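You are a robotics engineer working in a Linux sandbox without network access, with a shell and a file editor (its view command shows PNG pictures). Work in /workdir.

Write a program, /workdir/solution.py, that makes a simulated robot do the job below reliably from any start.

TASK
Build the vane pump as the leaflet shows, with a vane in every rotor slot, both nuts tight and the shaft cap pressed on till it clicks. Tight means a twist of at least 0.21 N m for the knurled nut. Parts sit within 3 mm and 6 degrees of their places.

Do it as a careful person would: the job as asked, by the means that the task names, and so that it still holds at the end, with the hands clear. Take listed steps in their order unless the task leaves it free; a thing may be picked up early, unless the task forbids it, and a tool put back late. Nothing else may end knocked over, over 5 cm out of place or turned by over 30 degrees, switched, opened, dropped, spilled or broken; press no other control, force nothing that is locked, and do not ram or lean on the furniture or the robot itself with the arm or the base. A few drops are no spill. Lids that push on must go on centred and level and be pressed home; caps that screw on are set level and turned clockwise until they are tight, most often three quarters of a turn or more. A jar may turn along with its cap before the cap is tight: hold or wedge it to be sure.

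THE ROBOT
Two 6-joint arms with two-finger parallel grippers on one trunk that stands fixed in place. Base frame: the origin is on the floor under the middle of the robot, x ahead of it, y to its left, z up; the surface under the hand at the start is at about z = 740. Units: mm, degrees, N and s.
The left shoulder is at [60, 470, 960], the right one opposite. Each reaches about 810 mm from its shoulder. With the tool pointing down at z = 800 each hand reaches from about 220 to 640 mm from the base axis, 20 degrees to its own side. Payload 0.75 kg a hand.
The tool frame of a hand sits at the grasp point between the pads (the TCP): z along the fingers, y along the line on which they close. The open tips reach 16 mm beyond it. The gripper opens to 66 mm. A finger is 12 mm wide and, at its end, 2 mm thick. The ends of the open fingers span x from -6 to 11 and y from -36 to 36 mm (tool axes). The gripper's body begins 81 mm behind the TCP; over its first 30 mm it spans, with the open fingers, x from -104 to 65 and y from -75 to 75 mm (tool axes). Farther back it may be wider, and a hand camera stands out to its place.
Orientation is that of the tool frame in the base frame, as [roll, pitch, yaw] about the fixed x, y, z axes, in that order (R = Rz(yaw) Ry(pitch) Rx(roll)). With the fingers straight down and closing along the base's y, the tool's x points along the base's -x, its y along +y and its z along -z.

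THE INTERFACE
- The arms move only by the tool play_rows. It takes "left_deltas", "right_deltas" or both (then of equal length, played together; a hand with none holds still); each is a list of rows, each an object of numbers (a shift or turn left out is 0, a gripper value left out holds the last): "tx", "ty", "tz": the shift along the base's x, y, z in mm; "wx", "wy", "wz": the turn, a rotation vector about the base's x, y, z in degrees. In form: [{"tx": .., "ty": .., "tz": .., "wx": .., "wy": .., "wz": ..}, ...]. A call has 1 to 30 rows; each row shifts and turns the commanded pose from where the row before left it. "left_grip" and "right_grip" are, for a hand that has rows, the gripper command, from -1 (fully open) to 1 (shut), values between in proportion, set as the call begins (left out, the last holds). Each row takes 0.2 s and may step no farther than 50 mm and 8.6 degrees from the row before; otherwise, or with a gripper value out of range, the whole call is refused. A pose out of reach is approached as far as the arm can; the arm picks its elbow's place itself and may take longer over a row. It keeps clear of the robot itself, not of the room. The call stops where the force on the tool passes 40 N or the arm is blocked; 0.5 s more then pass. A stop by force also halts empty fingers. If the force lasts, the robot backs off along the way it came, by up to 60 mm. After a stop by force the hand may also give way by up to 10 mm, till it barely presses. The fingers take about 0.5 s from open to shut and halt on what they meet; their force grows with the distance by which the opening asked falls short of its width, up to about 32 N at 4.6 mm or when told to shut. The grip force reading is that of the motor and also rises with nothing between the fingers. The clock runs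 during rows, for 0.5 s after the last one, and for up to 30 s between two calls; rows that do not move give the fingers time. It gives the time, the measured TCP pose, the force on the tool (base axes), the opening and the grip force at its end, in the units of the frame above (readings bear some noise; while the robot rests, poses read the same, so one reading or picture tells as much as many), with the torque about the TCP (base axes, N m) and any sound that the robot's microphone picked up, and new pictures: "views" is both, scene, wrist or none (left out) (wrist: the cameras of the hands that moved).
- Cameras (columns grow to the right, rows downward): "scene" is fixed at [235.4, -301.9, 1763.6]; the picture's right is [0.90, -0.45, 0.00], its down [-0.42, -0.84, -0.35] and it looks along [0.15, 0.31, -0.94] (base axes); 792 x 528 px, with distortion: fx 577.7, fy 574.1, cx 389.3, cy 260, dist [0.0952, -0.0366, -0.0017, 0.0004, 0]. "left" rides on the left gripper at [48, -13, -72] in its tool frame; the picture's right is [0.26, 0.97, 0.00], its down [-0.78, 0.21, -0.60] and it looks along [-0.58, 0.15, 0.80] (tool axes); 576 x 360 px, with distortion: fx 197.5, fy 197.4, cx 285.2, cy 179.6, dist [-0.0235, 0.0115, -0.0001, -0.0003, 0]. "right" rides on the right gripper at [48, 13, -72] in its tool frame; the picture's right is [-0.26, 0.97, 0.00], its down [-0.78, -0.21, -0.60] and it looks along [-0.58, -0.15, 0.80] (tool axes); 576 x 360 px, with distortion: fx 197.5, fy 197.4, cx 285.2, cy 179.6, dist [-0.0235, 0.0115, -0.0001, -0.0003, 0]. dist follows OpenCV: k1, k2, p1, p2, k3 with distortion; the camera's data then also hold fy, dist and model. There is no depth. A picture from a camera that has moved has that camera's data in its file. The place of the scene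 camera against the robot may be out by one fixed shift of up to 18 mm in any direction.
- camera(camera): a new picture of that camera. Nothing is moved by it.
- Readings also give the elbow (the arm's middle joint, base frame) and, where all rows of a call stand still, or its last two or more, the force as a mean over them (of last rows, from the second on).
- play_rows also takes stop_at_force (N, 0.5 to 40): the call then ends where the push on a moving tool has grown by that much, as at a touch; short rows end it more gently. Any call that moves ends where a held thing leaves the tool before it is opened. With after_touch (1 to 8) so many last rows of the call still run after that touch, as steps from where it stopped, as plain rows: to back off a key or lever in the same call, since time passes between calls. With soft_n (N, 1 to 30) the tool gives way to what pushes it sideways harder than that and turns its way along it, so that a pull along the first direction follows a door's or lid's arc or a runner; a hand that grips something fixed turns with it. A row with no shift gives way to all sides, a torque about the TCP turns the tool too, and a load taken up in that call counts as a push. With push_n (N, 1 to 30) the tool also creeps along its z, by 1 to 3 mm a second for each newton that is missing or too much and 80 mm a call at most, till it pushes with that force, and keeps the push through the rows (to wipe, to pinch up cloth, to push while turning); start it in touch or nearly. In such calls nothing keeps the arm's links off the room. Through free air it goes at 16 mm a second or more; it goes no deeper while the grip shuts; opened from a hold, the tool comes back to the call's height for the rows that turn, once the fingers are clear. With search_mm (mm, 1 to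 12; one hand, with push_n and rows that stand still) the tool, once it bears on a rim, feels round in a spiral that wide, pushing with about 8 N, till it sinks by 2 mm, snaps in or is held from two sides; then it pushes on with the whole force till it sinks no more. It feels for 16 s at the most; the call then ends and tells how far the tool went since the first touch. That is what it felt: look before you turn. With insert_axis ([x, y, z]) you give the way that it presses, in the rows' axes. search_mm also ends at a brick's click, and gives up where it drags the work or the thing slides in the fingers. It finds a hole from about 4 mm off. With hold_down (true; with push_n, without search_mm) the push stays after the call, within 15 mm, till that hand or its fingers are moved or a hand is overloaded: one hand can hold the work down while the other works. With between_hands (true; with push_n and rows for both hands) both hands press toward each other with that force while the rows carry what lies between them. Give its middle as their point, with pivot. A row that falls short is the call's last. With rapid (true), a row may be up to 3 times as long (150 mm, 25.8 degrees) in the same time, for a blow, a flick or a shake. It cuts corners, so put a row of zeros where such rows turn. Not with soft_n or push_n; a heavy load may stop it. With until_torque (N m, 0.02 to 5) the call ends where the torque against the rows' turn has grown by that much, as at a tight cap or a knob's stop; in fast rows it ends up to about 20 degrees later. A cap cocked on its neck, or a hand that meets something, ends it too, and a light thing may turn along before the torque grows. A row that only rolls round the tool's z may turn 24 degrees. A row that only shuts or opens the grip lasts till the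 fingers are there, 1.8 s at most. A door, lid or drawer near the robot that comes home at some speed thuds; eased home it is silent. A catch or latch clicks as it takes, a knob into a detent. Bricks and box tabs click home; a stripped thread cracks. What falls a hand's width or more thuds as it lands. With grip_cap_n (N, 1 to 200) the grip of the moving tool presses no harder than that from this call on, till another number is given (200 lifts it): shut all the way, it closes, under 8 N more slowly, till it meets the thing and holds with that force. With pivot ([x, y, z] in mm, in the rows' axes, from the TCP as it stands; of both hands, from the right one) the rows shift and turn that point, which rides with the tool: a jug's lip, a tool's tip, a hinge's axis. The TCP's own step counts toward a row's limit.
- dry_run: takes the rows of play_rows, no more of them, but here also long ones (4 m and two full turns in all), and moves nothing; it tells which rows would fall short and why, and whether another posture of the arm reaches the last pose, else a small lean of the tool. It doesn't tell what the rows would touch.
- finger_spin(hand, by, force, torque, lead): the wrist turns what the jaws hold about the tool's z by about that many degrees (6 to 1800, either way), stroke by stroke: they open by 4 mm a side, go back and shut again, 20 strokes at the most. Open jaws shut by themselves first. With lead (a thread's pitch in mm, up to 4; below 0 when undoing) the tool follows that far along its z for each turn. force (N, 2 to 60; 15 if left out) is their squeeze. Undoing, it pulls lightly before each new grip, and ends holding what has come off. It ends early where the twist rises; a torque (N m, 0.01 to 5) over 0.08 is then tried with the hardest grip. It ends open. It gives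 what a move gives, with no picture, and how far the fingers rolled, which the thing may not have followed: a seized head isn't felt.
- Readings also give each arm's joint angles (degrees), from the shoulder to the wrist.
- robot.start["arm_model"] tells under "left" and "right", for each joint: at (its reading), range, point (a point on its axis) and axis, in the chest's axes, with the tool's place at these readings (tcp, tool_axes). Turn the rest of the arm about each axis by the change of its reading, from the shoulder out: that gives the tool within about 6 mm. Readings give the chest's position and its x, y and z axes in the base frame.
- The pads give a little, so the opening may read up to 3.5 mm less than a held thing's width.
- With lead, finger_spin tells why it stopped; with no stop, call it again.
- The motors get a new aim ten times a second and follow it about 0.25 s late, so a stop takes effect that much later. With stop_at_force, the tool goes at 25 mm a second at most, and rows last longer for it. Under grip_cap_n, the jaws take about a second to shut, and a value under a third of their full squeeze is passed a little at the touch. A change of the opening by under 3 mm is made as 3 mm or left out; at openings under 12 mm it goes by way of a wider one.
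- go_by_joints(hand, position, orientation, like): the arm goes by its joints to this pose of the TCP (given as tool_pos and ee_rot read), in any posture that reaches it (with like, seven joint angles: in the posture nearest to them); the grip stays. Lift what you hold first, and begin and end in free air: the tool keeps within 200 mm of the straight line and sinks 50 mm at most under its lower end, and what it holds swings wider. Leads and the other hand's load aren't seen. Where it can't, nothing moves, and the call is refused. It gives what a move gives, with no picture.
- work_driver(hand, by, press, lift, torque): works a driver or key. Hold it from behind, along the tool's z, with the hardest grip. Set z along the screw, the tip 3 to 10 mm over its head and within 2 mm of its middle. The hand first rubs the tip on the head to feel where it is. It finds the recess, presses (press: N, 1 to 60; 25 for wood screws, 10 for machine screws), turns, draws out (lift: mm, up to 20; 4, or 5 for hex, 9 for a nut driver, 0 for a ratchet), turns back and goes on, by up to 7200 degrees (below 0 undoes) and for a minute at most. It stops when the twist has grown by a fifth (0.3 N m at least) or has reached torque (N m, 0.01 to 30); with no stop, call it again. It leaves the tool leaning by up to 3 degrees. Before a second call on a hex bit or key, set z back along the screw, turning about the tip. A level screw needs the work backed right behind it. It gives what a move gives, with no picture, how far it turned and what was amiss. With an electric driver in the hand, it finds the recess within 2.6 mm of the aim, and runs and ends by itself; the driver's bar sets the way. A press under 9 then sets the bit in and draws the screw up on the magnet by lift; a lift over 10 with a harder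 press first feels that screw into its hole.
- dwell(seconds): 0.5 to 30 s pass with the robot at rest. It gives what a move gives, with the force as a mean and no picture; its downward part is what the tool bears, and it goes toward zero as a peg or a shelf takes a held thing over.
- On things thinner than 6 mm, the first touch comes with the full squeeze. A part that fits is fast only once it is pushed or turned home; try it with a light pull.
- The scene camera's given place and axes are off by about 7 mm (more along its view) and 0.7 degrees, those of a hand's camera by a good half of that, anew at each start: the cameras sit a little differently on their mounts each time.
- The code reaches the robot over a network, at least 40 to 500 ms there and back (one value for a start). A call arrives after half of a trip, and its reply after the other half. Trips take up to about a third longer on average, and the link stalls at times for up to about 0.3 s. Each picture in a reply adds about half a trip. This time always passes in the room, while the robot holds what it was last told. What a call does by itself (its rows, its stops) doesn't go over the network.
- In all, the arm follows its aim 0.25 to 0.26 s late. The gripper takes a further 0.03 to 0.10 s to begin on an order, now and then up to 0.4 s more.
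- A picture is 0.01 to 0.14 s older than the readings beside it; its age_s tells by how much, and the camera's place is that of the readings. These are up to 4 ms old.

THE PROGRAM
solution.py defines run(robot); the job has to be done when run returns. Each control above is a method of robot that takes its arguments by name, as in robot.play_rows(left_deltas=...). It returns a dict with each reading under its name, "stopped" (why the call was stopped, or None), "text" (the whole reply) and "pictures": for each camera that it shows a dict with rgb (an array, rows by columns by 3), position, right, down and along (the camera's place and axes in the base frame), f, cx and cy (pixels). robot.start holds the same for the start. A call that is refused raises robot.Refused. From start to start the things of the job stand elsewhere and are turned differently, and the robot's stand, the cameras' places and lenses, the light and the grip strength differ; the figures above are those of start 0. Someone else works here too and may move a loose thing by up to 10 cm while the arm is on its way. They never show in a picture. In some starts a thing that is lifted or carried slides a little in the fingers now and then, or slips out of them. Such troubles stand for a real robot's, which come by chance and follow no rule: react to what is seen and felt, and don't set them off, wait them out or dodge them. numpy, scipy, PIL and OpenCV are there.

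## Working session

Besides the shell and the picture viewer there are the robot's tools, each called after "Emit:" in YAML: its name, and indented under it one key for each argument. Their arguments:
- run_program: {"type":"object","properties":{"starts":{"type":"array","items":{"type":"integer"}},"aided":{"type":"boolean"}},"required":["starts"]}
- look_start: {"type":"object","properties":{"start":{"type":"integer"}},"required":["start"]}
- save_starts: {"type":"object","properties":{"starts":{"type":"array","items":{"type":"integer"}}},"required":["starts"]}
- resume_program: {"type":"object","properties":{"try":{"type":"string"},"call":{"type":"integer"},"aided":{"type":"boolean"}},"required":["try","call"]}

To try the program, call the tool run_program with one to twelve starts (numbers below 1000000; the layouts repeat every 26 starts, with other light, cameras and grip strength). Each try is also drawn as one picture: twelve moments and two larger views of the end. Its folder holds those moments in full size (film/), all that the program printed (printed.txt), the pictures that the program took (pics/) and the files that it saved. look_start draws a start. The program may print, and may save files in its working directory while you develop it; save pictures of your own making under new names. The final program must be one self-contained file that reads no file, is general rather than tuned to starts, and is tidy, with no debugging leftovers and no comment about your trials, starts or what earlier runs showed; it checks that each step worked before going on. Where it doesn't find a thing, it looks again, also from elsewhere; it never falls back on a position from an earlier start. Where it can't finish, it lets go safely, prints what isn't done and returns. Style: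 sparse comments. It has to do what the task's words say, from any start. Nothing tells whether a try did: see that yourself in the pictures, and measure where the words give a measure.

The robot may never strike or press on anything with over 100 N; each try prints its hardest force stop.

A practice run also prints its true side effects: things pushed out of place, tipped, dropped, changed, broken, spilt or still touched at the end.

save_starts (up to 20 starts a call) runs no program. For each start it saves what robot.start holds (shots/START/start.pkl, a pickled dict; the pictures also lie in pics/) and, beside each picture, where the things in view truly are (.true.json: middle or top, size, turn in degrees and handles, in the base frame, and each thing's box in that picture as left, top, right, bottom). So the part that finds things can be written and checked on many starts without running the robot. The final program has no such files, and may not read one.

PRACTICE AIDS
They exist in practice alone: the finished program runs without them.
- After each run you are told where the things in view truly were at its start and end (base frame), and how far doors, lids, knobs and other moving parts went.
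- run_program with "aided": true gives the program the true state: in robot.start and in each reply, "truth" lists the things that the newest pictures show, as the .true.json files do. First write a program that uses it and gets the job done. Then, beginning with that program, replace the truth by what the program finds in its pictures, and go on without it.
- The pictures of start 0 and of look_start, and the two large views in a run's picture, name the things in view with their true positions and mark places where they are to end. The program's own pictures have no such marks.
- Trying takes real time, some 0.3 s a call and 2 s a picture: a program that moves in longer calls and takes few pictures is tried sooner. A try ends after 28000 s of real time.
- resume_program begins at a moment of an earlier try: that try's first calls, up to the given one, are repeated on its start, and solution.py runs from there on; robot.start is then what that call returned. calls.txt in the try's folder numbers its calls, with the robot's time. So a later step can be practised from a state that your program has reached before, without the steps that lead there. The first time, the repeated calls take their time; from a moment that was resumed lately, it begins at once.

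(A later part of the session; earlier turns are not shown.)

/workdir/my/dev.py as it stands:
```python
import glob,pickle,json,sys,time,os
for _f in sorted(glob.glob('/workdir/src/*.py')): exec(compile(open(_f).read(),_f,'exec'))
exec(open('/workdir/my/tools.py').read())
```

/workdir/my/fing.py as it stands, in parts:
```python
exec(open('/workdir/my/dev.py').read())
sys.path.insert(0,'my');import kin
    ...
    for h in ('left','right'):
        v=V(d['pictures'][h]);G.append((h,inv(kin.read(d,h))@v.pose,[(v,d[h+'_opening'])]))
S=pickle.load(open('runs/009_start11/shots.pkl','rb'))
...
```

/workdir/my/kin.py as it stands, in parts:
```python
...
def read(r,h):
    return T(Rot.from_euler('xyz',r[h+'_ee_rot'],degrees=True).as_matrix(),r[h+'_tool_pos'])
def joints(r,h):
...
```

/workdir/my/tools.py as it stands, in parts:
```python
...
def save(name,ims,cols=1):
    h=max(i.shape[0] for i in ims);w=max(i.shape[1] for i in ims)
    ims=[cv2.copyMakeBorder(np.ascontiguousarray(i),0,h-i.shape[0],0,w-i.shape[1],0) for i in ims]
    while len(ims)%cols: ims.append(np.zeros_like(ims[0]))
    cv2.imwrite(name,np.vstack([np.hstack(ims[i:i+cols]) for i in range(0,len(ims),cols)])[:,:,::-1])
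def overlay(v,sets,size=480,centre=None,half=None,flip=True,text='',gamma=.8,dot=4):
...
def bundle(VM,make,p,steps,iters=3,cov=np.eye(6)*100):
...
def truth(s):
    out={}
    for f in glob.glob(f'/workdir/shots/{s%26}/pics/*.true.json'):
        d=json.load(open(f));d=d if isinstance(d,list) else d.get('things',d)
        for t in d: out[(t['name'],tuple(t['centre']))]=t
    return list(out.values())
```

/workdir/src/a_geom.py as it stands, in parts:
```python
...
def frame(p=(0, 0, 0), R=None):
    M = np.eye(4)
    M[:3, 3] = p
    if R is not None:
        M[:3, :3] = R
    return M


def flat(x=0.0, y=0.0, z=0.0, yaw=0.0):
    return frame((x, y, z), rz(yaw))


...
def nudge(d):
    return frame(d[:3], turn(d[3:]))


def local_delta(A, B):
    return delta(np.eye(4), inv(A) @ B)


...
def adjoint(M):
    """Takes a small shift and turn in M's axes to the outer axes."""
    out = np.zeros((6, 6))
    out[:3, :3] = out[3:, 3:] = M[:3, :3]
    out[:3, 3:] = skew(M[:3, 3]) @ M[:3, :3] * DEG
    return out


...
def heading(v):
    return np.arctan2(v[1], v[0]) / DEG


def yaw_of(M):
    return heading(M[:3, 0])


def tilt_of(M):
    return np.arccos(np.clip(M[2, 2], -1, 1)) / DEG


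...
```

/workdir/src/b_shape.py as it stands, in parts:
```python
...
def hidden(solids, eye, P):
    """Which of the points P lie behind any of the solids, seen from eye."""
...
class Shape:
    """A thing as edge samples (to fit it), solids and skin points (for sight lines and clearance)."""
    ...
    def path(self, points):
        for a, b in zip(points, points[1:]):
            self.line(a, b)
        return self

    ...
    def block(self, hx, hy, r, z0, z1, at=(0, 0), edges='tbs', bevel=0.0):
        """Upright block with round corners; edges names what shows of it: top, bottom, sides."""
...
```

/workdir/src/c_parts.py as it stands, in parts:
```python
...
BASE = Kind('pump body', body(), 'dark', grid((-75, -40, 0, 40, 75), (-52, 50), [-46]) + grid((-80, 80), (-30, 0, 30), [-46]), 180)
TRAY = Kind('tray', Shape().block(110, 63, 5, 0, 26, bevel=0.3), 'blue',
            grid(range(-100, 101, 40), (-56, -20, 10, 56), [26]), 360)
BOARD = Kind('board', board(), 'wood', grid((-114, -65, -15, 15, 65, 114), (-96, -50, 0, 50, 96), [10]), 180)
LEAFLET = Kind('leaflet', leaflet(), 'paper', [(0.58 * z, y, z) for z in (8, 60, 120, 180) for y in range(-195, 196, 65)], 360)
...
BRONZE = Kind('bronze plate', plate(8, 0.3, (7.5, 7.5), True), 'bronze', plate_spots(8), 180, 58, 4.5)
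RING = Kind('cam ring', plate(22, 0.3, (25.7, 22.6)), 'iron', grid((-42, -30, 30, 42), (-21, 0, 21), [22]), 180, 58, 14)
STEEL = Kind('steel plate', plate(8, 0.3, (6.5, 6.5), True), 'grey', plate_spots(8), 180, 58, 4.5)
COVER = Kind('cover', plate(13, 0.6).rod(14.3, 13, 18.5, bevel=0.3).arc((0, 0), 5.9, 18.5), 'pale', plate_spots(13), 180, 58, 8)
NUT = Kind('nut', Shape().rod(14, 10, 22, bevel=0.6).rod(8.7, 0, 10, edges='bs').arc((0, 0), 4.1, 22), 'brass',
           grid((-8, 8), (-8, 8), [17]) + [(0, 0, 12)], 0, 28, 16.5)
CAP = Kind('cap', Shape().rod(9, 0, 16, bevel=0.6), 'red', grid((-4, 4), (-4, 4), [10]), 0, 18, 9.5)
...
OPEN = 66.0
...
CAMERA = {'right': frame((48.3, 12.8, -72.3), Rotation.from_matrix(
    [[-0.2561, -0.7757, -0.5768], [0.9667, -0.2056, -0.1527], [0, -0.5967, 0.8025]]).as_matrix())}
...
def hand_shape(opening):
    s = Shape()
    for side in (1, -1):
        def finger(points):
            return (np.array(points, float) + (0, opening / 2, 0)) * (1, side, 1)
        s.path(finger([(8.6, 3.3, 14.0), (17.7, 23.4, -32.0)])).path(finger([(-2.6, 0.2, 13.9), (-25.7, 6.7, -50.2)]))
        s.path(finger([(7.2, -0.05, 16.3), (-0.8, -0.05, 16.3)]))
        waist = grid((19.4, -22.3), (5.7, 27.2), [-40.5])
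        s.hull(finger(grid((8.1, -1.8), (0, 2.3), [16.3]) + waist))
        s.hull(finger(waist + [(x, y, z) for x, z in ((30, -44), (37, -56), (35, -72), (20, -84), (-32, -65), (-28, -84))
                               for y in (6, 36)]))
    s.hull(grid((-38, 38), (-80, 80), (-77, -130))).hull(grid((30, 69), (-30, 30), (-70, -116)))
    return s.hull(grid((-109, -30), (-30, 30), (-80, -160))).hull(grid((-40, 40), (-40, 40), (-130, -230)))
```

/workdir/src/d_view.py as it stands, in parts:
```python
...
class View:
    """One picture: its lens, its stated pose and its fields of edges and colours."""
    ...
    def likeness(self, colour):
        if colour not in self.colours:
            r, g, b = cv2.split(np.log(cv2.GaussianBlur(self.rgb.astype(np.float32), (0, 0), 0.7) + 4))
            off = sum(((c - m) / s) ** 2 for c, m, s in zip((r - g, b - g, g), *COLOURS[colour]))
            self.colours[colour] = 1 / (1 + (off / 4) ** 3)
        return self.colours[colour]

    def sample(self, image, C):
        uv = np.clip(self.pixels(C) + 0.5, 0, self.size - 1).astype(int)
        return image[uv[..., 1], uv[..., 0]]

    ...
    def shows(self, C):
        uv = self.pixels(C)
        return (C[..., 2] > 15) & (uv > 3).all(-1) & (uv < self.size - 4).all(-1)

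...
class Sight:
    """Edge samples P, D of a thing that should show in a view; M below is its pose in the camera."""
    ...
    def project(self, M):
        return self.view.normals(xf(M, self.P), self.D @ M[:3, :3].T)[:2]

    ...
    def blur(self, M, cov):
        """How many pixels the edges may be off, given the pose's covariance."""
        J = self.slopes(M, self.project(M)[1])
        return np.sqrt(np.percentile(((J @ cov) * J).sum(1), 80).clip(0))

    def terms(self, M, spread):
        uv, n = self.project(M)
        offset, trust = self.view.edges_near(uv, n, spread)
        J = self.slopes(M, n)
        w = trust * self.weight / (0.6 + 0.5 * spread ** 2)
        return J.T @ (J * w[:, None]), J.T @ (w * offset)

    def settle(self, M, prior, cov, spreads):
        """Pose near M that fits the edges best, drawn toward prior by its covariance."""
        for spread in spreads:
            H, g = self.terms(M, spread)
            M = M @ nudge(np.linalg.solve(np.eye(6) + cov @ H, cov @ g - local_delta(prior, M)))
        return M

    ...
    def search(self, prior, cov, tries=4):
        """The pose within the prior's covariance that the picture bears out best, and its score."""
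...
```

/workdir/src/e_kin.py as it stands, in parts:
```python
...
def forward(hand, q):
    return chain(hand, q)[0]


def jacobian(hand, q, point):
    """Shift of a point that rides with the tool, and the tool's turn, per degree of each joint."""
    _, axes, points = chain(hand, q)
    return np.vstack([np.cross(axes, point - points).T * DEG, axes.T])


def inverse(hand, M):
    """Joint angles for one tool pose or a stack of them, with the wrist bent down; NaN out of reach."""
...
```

View /workdir/my/a.png

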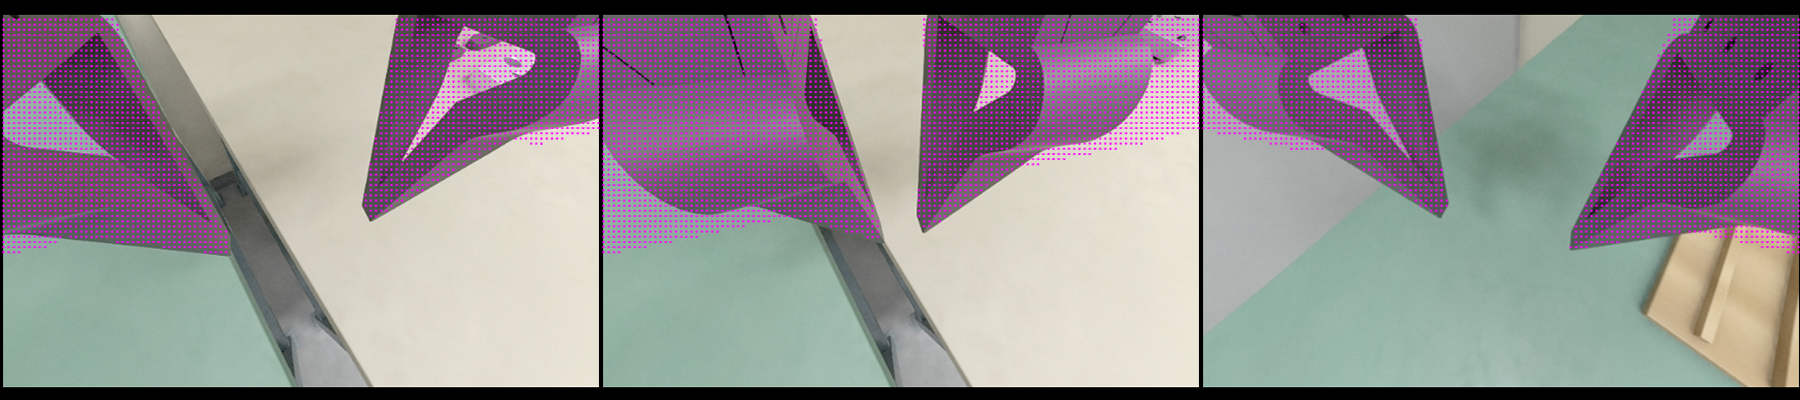

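```bash
cd /workdir; sed -i 's/((30, -44), (37, -56), (35, -72), (20, -84), (-32, -65), (-28, -84))/((29, -44), (36, -56), (35, -72), (20, -84), (-32, -65), (-28, -84))/; s/for y in (6, 36)\]/for y in (6, 32)]/' src/c_parts.py
cat > src/f_world.py <<'E'
# ---------------------------------------------------------------- what is known, and how well

STATES = 204
FLOOR = np.diag([0.1, 0.1, 0.1, 0.15, 0.15, 0.15]) ** 2
JOINT_ERROR = np.array([0.8, 1.0, 1.0, 2.0, 2.0, 2.5])
JOINT_PLAY = np.array([0.25, 0.35, 0.35, 0.7, 0.7, 0.7])


class Node:
    """A pose under a parent; its error has six entries in the world's covariance."""

    def __init__(self, world, parent=None, M=np.eye(4), sigma=np.zeros(6)):
        self.world, self.index = world, world.claim(self)
        self.put(parent, M, sigma)

    def put(self, parent, M, sigma):
        self.parent, self.M = parent, M
        self.world.P[self.index] = self.world.P[:, self.index] = 0
        self.doubt(sigma)

    def doubt(self, sigma):
        sigma = np.asarray(sigma, float)
        self.world.P[self.index, self.index] += sigma if sigma.ndim == 2 else np.diag(sigma ** 2)

    def pose(self):
        return self.parent.pose() @ self.M if self.parent else self.M

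    def slope(self):
        J = self.parent.slope() if self.parent else np.zeros((6, STATES))
        J[:, self.index] += adjoint(self.pose())
        return J

    def correct(self, dx):
        self.M = self.M @ nudge(dx[self.index])


class Hand:
    """A tool frame: the joints as read, plus a lasting error and a play that changes as they move."""

    def __init__(self, world, name):
        self.world, self.name, self.parent = world, name, None
        self.index, self.play_index = world.claim(self), world.claim()
        self.q, self.offset, self.play = None, np.zeros(6), np.zeros(6)
        self.opening = OPEN
        world.P[self.index, self.index] = np.diag(JOINT_ERROR ** 2)
        world.P[self.play_index, self.play_index] = np.diag(JOINT_PLAY ** 2)
        self.camera = Node(world, self, CAMERA[name], (2.5, 3.2, 5.5, 0.35, 0.35, 0.35))

    def read(self, q, opening):
        if self.q is not None:
            step = np.abs(q - self.q)
            self.forget(np.where(step > 0.05, step, 0).clip(0, 1.5) / 40 + norm(step) / 70)
        self.q, self.opening = q, opening

    def forget(self, amount):
        keep, P, i = np.exp(-amount * np.ones(6)), self.world.P, self.play_index
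        self.play *= keep
        P[i] *= keep[:, None]
        P[:, i] *= keep
        P[i, i] += np.diag(JOINT_PLAY ** 2 * (1 - keep ** 2))

    def error(self):
        return self.offset + self.play

    def joints(self):
        return self.q + self.error()

    def pose(self):
        return forward(self.name, self.joints())

    def slope(self):
        J = np.zeros((6, STATES))
        J[:, self.index] = J[:, self.play_index] = jacobian(self.name, self.joints(), np.zeros(3))
        return J

    def correct(self, dx):
        self.offset += dx[self.index]
        self.play += dx[self.play_index]

    def shape(self):
        return hand_shape(round(self.opening))


class Thing(Node):
    def __init__(self, world, kind):
        super().__init__(world)
        self.kind, self.known, self.fitted = kind, False, False
        self.score = self.size = 0.0
        world.things.append(self)

    def put(self, parent, M, sigma):
        super().put(parent, M, sigma)
        self.known = True

    def root(self):
        return self.parent.root() if isinstance(self.parent, Thing) else self

    def middle(self):
        return xf(self.pose(), self.kind.middle)

    def solids(self, M=np.eye(4)):
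        M = M @ self.pose()
        return [s.at(M) for s in self.kind.shape.solids]


class World:
    """Poses of hands, cameras and things, kept in one Kalman filter that is fed with edges."""

    def __init__(self):
        self.P, self.nodes, self.used, self.things = np.zeros((STATES, STATES)), [], 0, []
        self.hands = {name: Hand(self, name) for name in SIDES}
        self.scene = Node(self)

    def claim(self, node=None):
        self.nodes += [node] if node else []
        self.used += 6
        return slice(self.used - 6, self.used)

    def known(self):
        return [t for t in self.things if t.known]

    def correct(self, dx):
        for node in self.nodes:
            node.correct(dx)

    def relative(self, camera, node):
        """The node's pose in the camera's frame, and its slope by the state in the node's own axes."""
        pose = node.pose()
        return inv(camera.pose()) @ pose, adjoint(inv(pose)) @ (node.slope() - camera.slope())

    def screens(self, camera):
        """Solids in the camera's frame, by their owner."""
        back = inv(camera.pose())
        out = {t: t.solids(back) for t in self.known()}
        for hand in self.hands.values():
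            solids, M = hand.shape().solids, back @ hand.pose()
            out[hand] = [s.at(M, 0.9) for s in solids[:4]] if camera.parent is hand else [s.at(M, 1.5) for s in solids]
        return out

    def sights(self, view, camera, things):
        screens, back = self.screens(camera), inv(camera.pose())
        out = {}
        for t in things:
            M = back @ t.pose()
            if view.shows(xf(M, t.kind.shape.skin[::3])).any():
                sight = Sight.of(view, t.kind.shape, M, [s for o, solids in screens.items() if o is not t for s in solids])
                if len(sight.P) >= 4:
                    out[t] = sight
        return out

    def absorb(self, camera, lead, M, sights):
        """Takes in the edges of the sights, starting with lead at pose M in the camera."""
        now, A = self.relative(camera, lead)
        total = self.P @ A.T @ np.linalg.solve(A @ self.P @ A.T + FLOOR * 0.1, local_delta(now, M))
        self.correct(total)
        sights = sights()
        if not sights:
            self.correct(-total)
            return sights
        for spread in (1.6, 1.3, 1.0, 1.0):
            rows, pulls = [], []
            for node, sight in sights.items():
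                M, A = self.relative(camera, node)
                H, g = sight.terms(M, spread)
                soften = np.linalg.inv(np.eye(6) + H @ FLOOR)
                rows.append((A, soften @ H @ A))
                pulls.append(soften @ g)
            A, HA = (np.vstack(part) for part in zip(*rows))
            gain = np.linalg.solve(np.eye(len(A)) + A @ self.P @ HA.T, A @ self.P).T
            dx = gain @ (np.concatenate(pulls) + HA @ total) - total
            self.correct(dx)
            total += dx
        self.P -= gain @ HA @ self.P
        self.P = (self.P + self.P.T) / 2
        return sights

    def observe(self, view, camera, group, least=0.4, start=None):
        """Fits a group of things that lie firmly together. None: not in view; False: not borne out."""
        lead = group[0]
        M, A = self.relative(camera, lead)
        if start is None:
            sights = self.sights(view, camera, group)
            if sum(s.size for s in sights.values()) < 7:
                return None
            inner = {t: inv(lead.pose()) @ t.pose() for t in sights}
            whole = Sight(view, np.vstack([xf(inner[t], s.P) for t, s in sights.items()]),
                          np.vstack([s.D @ inner[t][:3, :3].T for t, s in sights.items()]),
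                          np.concatenate([s.weight for s in sights.values()]))
            start, score = whole.search(M, A @ self.P @ A.T + FLOOR)
            if score < least:
                return False
        for t, sight in self.absorb(camera, lead, start, lambda: self.sights(view, camera, group)).items():
            score = sight.score(self.relative(camera, t)[0])
            t.score = (t.score * t.size + score * sight.size) / (t.size + sight.size)
            t.size += sight.size
        return True

    def group(self, lead):
        return [lead] + [t for t in self.known() if t is not lead and t.root() is lead]

    def calibrate(self, picture, hand):
        """Finds where a hand's camera sits from the outline of its fingers."""
        view, shape = View(picture, (62, 110)), hand_shape(round(hand.opening, 1))
        view.faint = 5.0
        M, A = self.relative(hand.camera, hand)
        keep = view.shows(xf(M, shape.P))
        sight = Sight(view, shape.P[keep], shape.D[keep], np.ones(keep.sum()))
        cov = A @ self.P @ A.T
        wide = min(max(2 * sight.blur(M, cov), 2), 14)
        poses = [sight.settle(M, M, cov, np.geomspace(spread, 1.2, 14)) for spread in (wide, wide / 2)]
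        M = max(poses + [sight.search(M, cov)[0]], key=sight.score)
        if sight.score(M) < 0.68:
            return False
        self.absorb(hand.camera, hand, M, lambda: {hand: sight})
        return True

    def colour_score(self, view, camera, kind, pose, screens):
        C = xf(inv(camera.pose()) @ pose, kind.spots)
        C = C[view.shows(C) & ~hidden(screens, np.zeros(3), C)]
        return view.sample(view.likeness(kind.colour), C).mean() if len(C) >= 0.25 * len(kind.spots) else 0.0

    def candidates(self, view, camera, kind, rest, area, count):
        """Poses, turned about the vertical from rest, where the picture has the kind's colour: (value, pose)."""
        spots, skin = xf(rest, kind.spots), xf(rest, kind.shape.skin)
        level = spots[:, 2].min() if kind is LEAFLET else spots[:, 2].mean()
        spots = spots[np.abs(spots[:, 2] - level) < 30, :2]
        step = float(np.clip(kind.radius / 14, 1.5, 5))
        pad = norm(skin[:, :2], axis=1).max() + 14
        x, y = np.meshgrid(np.arange(area[0] - pad, area[1] + pad, step), np.arange(area[2] - pad, area[3] + pad, step))
        points, eye = np.stack([x, y, 0 * x + level], -1), camera.pose()[:3, 3]
        C = xf(inv(camera.pose()), points)
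        like = np.where(view.shows(C), view.sample(view.likeness(kind.colour), C), 0.25).astype(np.float32)
        lit = like > 0.3
        behind = C[lit] * (eye[2] - TABLE) / (eye[2] - level)
        taken = [s for o, solids in self.screens(camera).items() if getattr(o, 'kind', 0) not in (BOARD, TRAY) for s in solids]
        like[lit] *= 1 - 0.6 * hidden(taken, np.zeros(3), behind)
        like = cv2.GaussianBlur(like, (0, 0), 1.0)
        rim = np.array([(skin[np.argmax(skin @ d)] + 11 * d)[:2] for d in FACES[:16]])
        if kind is LEAFLET:
            rim = np.r_[spots - (22, 0), [(4, -222), (4, 222)] * 2]
        period = kind.period if tilt_of(rest) < 10 or tilt_of(rest) > 170 else 360
        yaws = np.arange(-30, 31, 5) if kind is LEAFLET else np.arange(0, period, 10 if kind.radius > 80 else 15) - 180
        best, best_yaw, n = np.full(like.shape, -1, np.float32), np.zeros(like.shape), int(pad / step) + 4
        for yaw in yaws if len(yaws) else [0]:
            kernel = np.zeros((2 * n + 1,) * 2, np.float32)
            for P, weight in ((spots, 1), (rim, -0.7)):
                u, v = (P @ rz(yaw)[:2, :2].T / step + n + 0.5).astype(int).T
                np.add.at(kernel, (v, u), weight / len(P))
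            value = cv2.filter2D(like, -1, kernel)
            best_yaw[value > best] = yaw
            best = np.maximum(best, value)
        inside = (x > area[0]) & (x < area[1]) & (y > area[2]) & (y < area[3])
        v, u = np.nonzero((best >= cv2.dilate(best, np.ones((9, 9)))) & inside & (best > 0.16))
        return [(best[v[i], u[i]], flat(x[v[i], u[i]], y[v[i], u[i]], 0, best_yaw[v[i], u[i]]) @ rest)
                for i in np.argsort(-best[v, u])[:count]]

    def find(self, view, camera, kind, rests, area, lean, count=6):
        """Looks for a thing within area: (score, pose, the level pose that it was sought from) or None.

        rests are the ways it may lie; lean is the spread of its height and of its tilt."""
        back, eye = inv(camera.pose()), camera.pose()[:3, 3]
        screens = [s for o, solids in self.screens(camera).items() if getattr(o, 'kind', 0) is not BOARD for s in solids]
        found = []
        for rest in rests:
            for value, pose in self.candidates(view, camera, kind, rest, area, count):
                ray = (pose[:3, 3] - eye) / (pose[2, 3] - eye[2])
                cov = np.diag([3.5, 3.5, 0, lean[1], lean[1], 6 if kind.period or tilt_of(rest) > 10 else 0]) ** 2
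                cov[:3, :3] += np.outer(ray, ray) * lean[0] ** 2
                back_turn = adjoint(frame(R=pose[:3, :3].T))
                cov, M = back_turn @ cov @ back_turn.T, back @ pose
                sight = Sight.of(view, kind.shape, M, screens, 160)
                if len(sight.P) < 6:
                    continue
                prior, M = M, sight.search(M, cov)[0]
                sight = Sight.of(view, kind.shape, M, screens)
                if len(sight.P) < 6:
                    continue
                M = sight.settle(M, prior, cov, (1.5, 1.2, 1.0))
                share = min(sight.size / max(Sight.of(view, kind.shape, M, (), 100).size, 1) * 1.4, 1)
                colour = self.colour_score(view, camera, kind, camera.pose() @ M, screens)
                score = sight.score(M) * np.sqrt(colour * share * min(value + 0.45, 1))
                found.append((score, camera.pose() @ M, pose))
        return max(found, key=lambda f: f[0], default=None)

    def enter(self, view, camera, thing, found, lean):
        """Enters a thing where find saw it."""
        _, pose, level = found
        spin = heading((pose[:3, :3] @ level[:3, :3].T)[:, 0])
        level = frame((*pose[:2, 3], level[2, 3]), rz(spin) @ level[:3, :3])
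        thing.put(None, level, lying_doubt(level, 30, *lean, 15 if thing.kind.period or tilt_of(level) > 10 else 0))
        self.observe(view, camera, [thing], start=inv(camera.pose()) @ pose)


def lying_doubt(pose, across, height, tilt, yaw):
    """Covariance in a pose's own axes from spreads in the room's axes."""
    A = adjoint(frame(R=pose[:3, :3].T))
    return A @ np.diag([across, across, height, tilt, tilt, yaw]) ** 2 @ A.T


E
cat > my/t.py <<'E'
exec(open('/workdir/my/dev.py').read())
def readq(r,h):
    return inverse(h,frame(r[h+'_tool_pos'],Rotation.from_euler('xyz',r[h+'_ee_rot'],degrees=True).as_matrix()))
ims=[]
for s in map(int,sys.argv[1:]):
    S=pickle.load(open(f'runs/010_start{s}/shots.pkl','rb'))[0];t0=time.time()
    w=World();r=S[0][3]
    for h in SIDES: w.hands[h].read(readq(r,h),r[h+'_opening'])
    v=View(S[0][2]);w.scene.put(None,v.pose,(9,9,11,.6,.6,.6));out=[]
    A=(235,720,-560,600)
    for kind,z,lean,area in ((TRAY,0,(.5,.2),A),(BOARD,0,(.5,.2),A),(LEAFLET,0,(1,2),(600,900,-250,250)),(BASE,54,(.5,.2),A),(BRONZE,18,(1,.5),A),(STEEL,18,(1,.5),A),(COVER,7,(9,9),A),(RING,7,(9,9),A),(NUT,0,(2,2),A),(NUT,0,(2,2),A),(CAP,0,(2,2),A)):
        f=w.find(v,w.scene,kind,[flat(z=TABLE+z)],area,lean)
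        if f:
            t=Thing(w,kind);w.enter(v,w.scene,t,f,lean);p=t.middle()
            T=[x['centre'] for x in truth(s) if kind.name.split()[0] in x['name'] and kind in (BRONZE,STEEL,COVER,RING,NUT,CAP)]
            out.append('%s %.2f'%(kind.name[:5],f[0])+(' (%d)'%min(norm(np.array(T)[:,:2]-p[:2],axis=1)) if T else '')+(' %d %d %d'%(*t.pose()[:2,3],yaw_of(t.pose())) if kind in (LEAFLET,BASE) else ''))
    print(s,'%.1fs'%(time.time()-t0),' | '.join(out))
    ims.append(overlay(v,[si.project(w.relative(w.scene,t)[0])[0] for t,si in w.sights(v,w.scene,w.known()).items()],size=640,flip=False,dot=2))
save('my/a.png',ims[:6],3)
E
rm -f my/a.png; python my/t.py 0 1 2 3 4 5 6 7 8 9 10 11
```

```text
Traceback (most recent call last):
  File "/workdir/my/t.py", line 8, in <module>
    for h in SIDES: w.hands[h].read(readq(r,h),r[h+'_opening'])
                                    ~~~~~^^^^^
  File "/workdir/my/t.py", line 3, in readq
    return inverse(h,frame(r[h+'_tool_pos'],Rotation.from_euler('xyz',r[h+'_ee_rot'],degrees=True).as_matrix()))
                           ~^^^^^^^^^^^^^^^
KeyError: 'left_tool_pos'
```

View /workdir/my/a.png

```text
The path /workdir/my/a.png does not exist. Please provide a valid path.
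```

```bash
cd /workdir; python - <<'E'
s=open('my/t.py').read()
s=s.replace("for h in SIDES: w.hands[h].read(readq(r,h),r[h+'_opening'])","for h,k in (('right',1),('left',2)): w.hands[h].read(inverse(h,View(S[k][2]).pose@inv(CAMERA[h])),66)")
open('my/t.py','w').write(s)
E
python my/t.py 0 1 2 3 4 5 6 7 8 9 10 11
```

```text
0 3.4s tray 0.74 | board 0.56 | leafl 0.68 722 80 0 | pump  0.72 486 28 -90 | bronz 0.48 (13) | steel 0.87 (27) | cover 0.80 (30) | cam r 0.88 (24) | nut 0.85 (25) | nut 0.80 (26) | cap 0.91
1 3.7s tray 0.69 | board 0.60 | leafl 0.71 651 147 -1 | pump  0.50 452 101 -88 | bronz 0.46 (60) | steel 0.66 (306) | cover 0.55 (220) | cam r 0.65 (147) | nut 0.83 (35) | nut 0.69 (45) | cap 0.91
2 4.9s tray 0.68 | board 0.49 | leafl 0.89 661 225 -7 | pump  0.72 493 117 -89 | bronz 0.37 (36) | steel 0.91 (21) | cover 0.91 (21) | cam r 0.83 (21) | nut 0.89 (20) | nut 0.87 (19) | cap 0.96
3 3.5s tray 0.62 | board 0.54 | leafl 0.74 757 -12 3 | pump  0.58 500 -14 -88 | bronz 0.57 (154) | steel 0.82 (29) | cover 0.85 (26) | cam r 0.59 (43) | nut 0.92 (30) | nut 0.89 (32)
4 2.2s tray 0.72 | board 0.61 | leafl 0.70 669 -146 5 | pump  0.67 517 -35 -89 | bronz 0.57 (44) | steel 0.69 (18) | cover 0.49 (19) | cam r 0.75 (16) | nut 0.78 (16) | nut 0.77 (14) | cap 0.96
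5 3.1s tray 0.73 | board 0.78 | leafl 0.80 658 125 -8 | pump  0.62 466 97 -89 | bronz 0.35 (178) | steel 0.75 (16) | cover 0.86 (14) | cam r 0.31 (207) | nut 0.82 (13) | nut 0.40 (79) | cap 0.48
6 4.8s tray 0.73 | board 0.61 | leafl 0.72 689 171 0 | pump  0.69 467 95 -89 | bronz 0.55 (43) | steel 0.81 (17) | cover 0.78 (12) | cam r 0.80 (13) | nut 0.85 (11) | nut 0.85 (17) | cap 0.96
7 2.9s tray 0.77 | board 0.60 | leafl 0.74 691 -61 1 | pump  0.69 474 -40 -89 | bronz 0.47 (164) | steel 0.83 (14) | cover 0.81 (10) | cam r 0.79 (16) | nut 0.89 (7) | nut 0.82 (8) | cap 0.97
8 3.3s tray 0.79 | board 0.48 | leafl 0.42 622 32 -10 | pump  0.58 472 89 -90 | bronz 0.50 (57) | steel 0.70 (21) | cover 0.70 (28) | cam r 0.80 (10) | nut 0.88 (10) | nut 0.83 (8) | cap 0.95
9 4.2s tray 0.65 | board 0.61 | leafl 0.66 635 137 -20 | pump  0.52 464 -9 -91 | bronz 0.53 (117) | steel 0.79 (29) | cover 0.61 (29) | cam r 0.74 (31) | nut 0.87 (24) | nut 0.86 (18) | cap 0.95
10 4.4s tray 0.66 | board 0.60 | leafl 0.65 705 -192 0 | pump  0.64 503 -113 -89 | bronz 0.53 (70) | steel 0.76 (132) | cover 0.57 (188) | cam r 0.82 (30) | nut 0.87 (27) | nut 0.82 (27) | cap 0.95
11 3.4s tray 0.61 | board 0.71 | leafl 0.81 701 37 2 | pump  0.65 475 109 -89 | bronz 0.35 (18) | steel 0.78 (10) | cover 0.77 (7) | cam r 0.59 (1) | nut 0.90 (9) | nut 0.86 (11) | cap 0.94
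```

View /workdir/my/a.png

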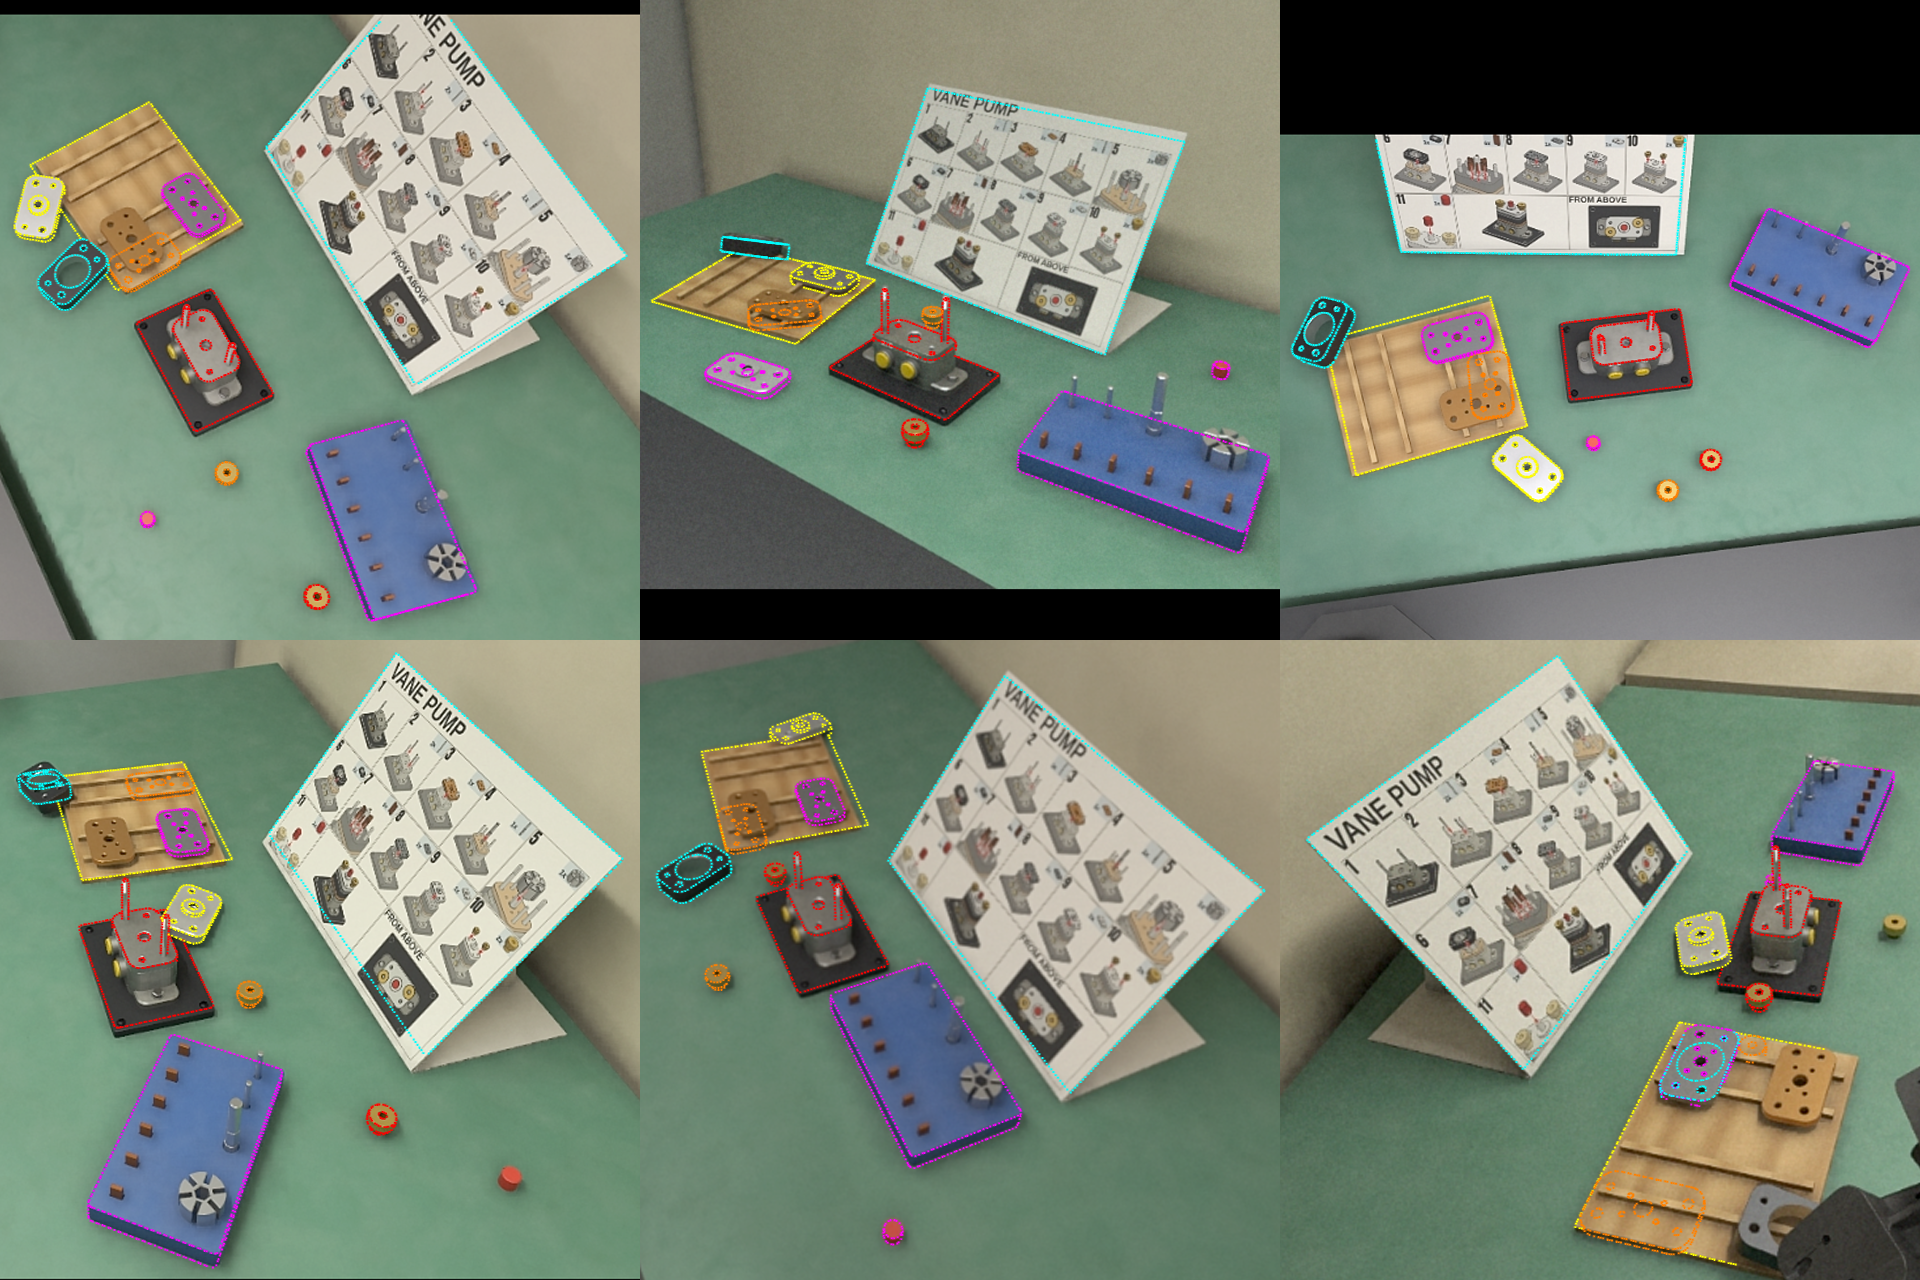

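```bash
cd /workdir; cat > my/t.py <<'E'
exec(open('/workdir/my/dev.py').read())
LV=[];BV=[]
for s in range(12):
    S=pickle.load(open(f'runs/010_start{s}/shots.pkl','rb'))[0]
    w=World()
    for h,k in (('right',1),('left',2)): w.hands[h].read(inverse(h,View(S[k][2]).pose@inv(CAMERA[h])),66)
    v=View(S[0][2]);w.scene.put(None,v.pose,(9,9,11,.6,.6,.6));A=(235,720,-560,600)
    for kind,z,lean,area in ((TRAY,0,(.5,.2),A),(BASE,54,(.5,.2),A)):
        f=w.find(v,w.scene,kind,[flat(z=TABLE+z)],area,lean);t=Thing(w,kind);w.enter(v,w.scene,t,f,lean)
    f=w.find(v,w.scene,LEAFLET,[flat(z=TABLE)],(600,900,-250,250),(.5,.3))
    if f[0]>.6: LV.append((v,inv(w.scene.pose())@f[1]))
    f=w.find(v,w.scene,STEEL,[flat(z=758)],(450,680,100,400),(.5,.3))
    if f[0]>.68:
        M=f[1] if yaw_of(f[1])<0 else f[1]@flat(yaw=180);BV.append((v,inv(w.scene.pose())@M@inv(BOARD_PLACES[1][1])))
def lf(w,x,z):
    c=[(a,y,b) for a,b in ((0,0),(x,z)) for y in (-w,w)];return Shape().path([c[k] for k in (0,1,3,2,0)])
cov=np.diag([20,20,.3,.1,.1,3])**2
for x,z in ((150,257),(125,270),(170,245)):
    VM=[(v,Sight.of(v,lf(210,x,z),M).search(M,cov/4)[0]) for v,M in LV]
    bundle(VM,lf,dict(w=210,x=x,z=z),dict(w=1,x=3,z=3),iters=2,cov=cov)
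def bd(hx,hy,t,rh,rl,rx1):
    s=Shape().block(hx,hy,0,0,t,edges='tb')
    for x in (-65-rx1,-65+rx1,65-rx1,65+rx1): s.block(rh,rl,0,t,18,(x,0),edges='t')
    return s
bundle(BV,bd,dict(hx=122,hy=104,t=8,rh=3,rl=92,rx1=24),dict(hx=2,hy=2,t=1.5,rh=.6,rl=2,rx1=1),iters=3,cov=None)
E
python my/t.py
```

```text
0.767 {'w': 210.0, 'x': 150.0, 'z': 257.0}
0.801 {'w': 210.0, 'x': 150.0, 'z': 257.0}
0.559 {'w': 210.0, 'x': 125.0, 'z': 270.0}
0.572 {'w': 210.0, 'x': 125.0, 'z': 270.0}
0.533 {'w': 209.0, 'x': 170.0, 'z': 245.0}
0.549 {'w': 209.0, 'x': 170.0, 'z': 245.0}
0.485 {'hx': 124.0, 'hy': 98.0, 't': 9.5, 'rh': 3.6, 'rl': 92.0, 'rx1': 24.0}
0.487 {'hx': 124.0, 'hy': 98.0, 't': 10.38, 'rh': 3.95, 'rl': 89.65, 'rx1': 24.0}
0.488 {'hx': 124.0, 'hy': 98.0, 't': 9.76, 'rh': 3.95, 'rl': 90.48, 'rx1': 24.0}
```

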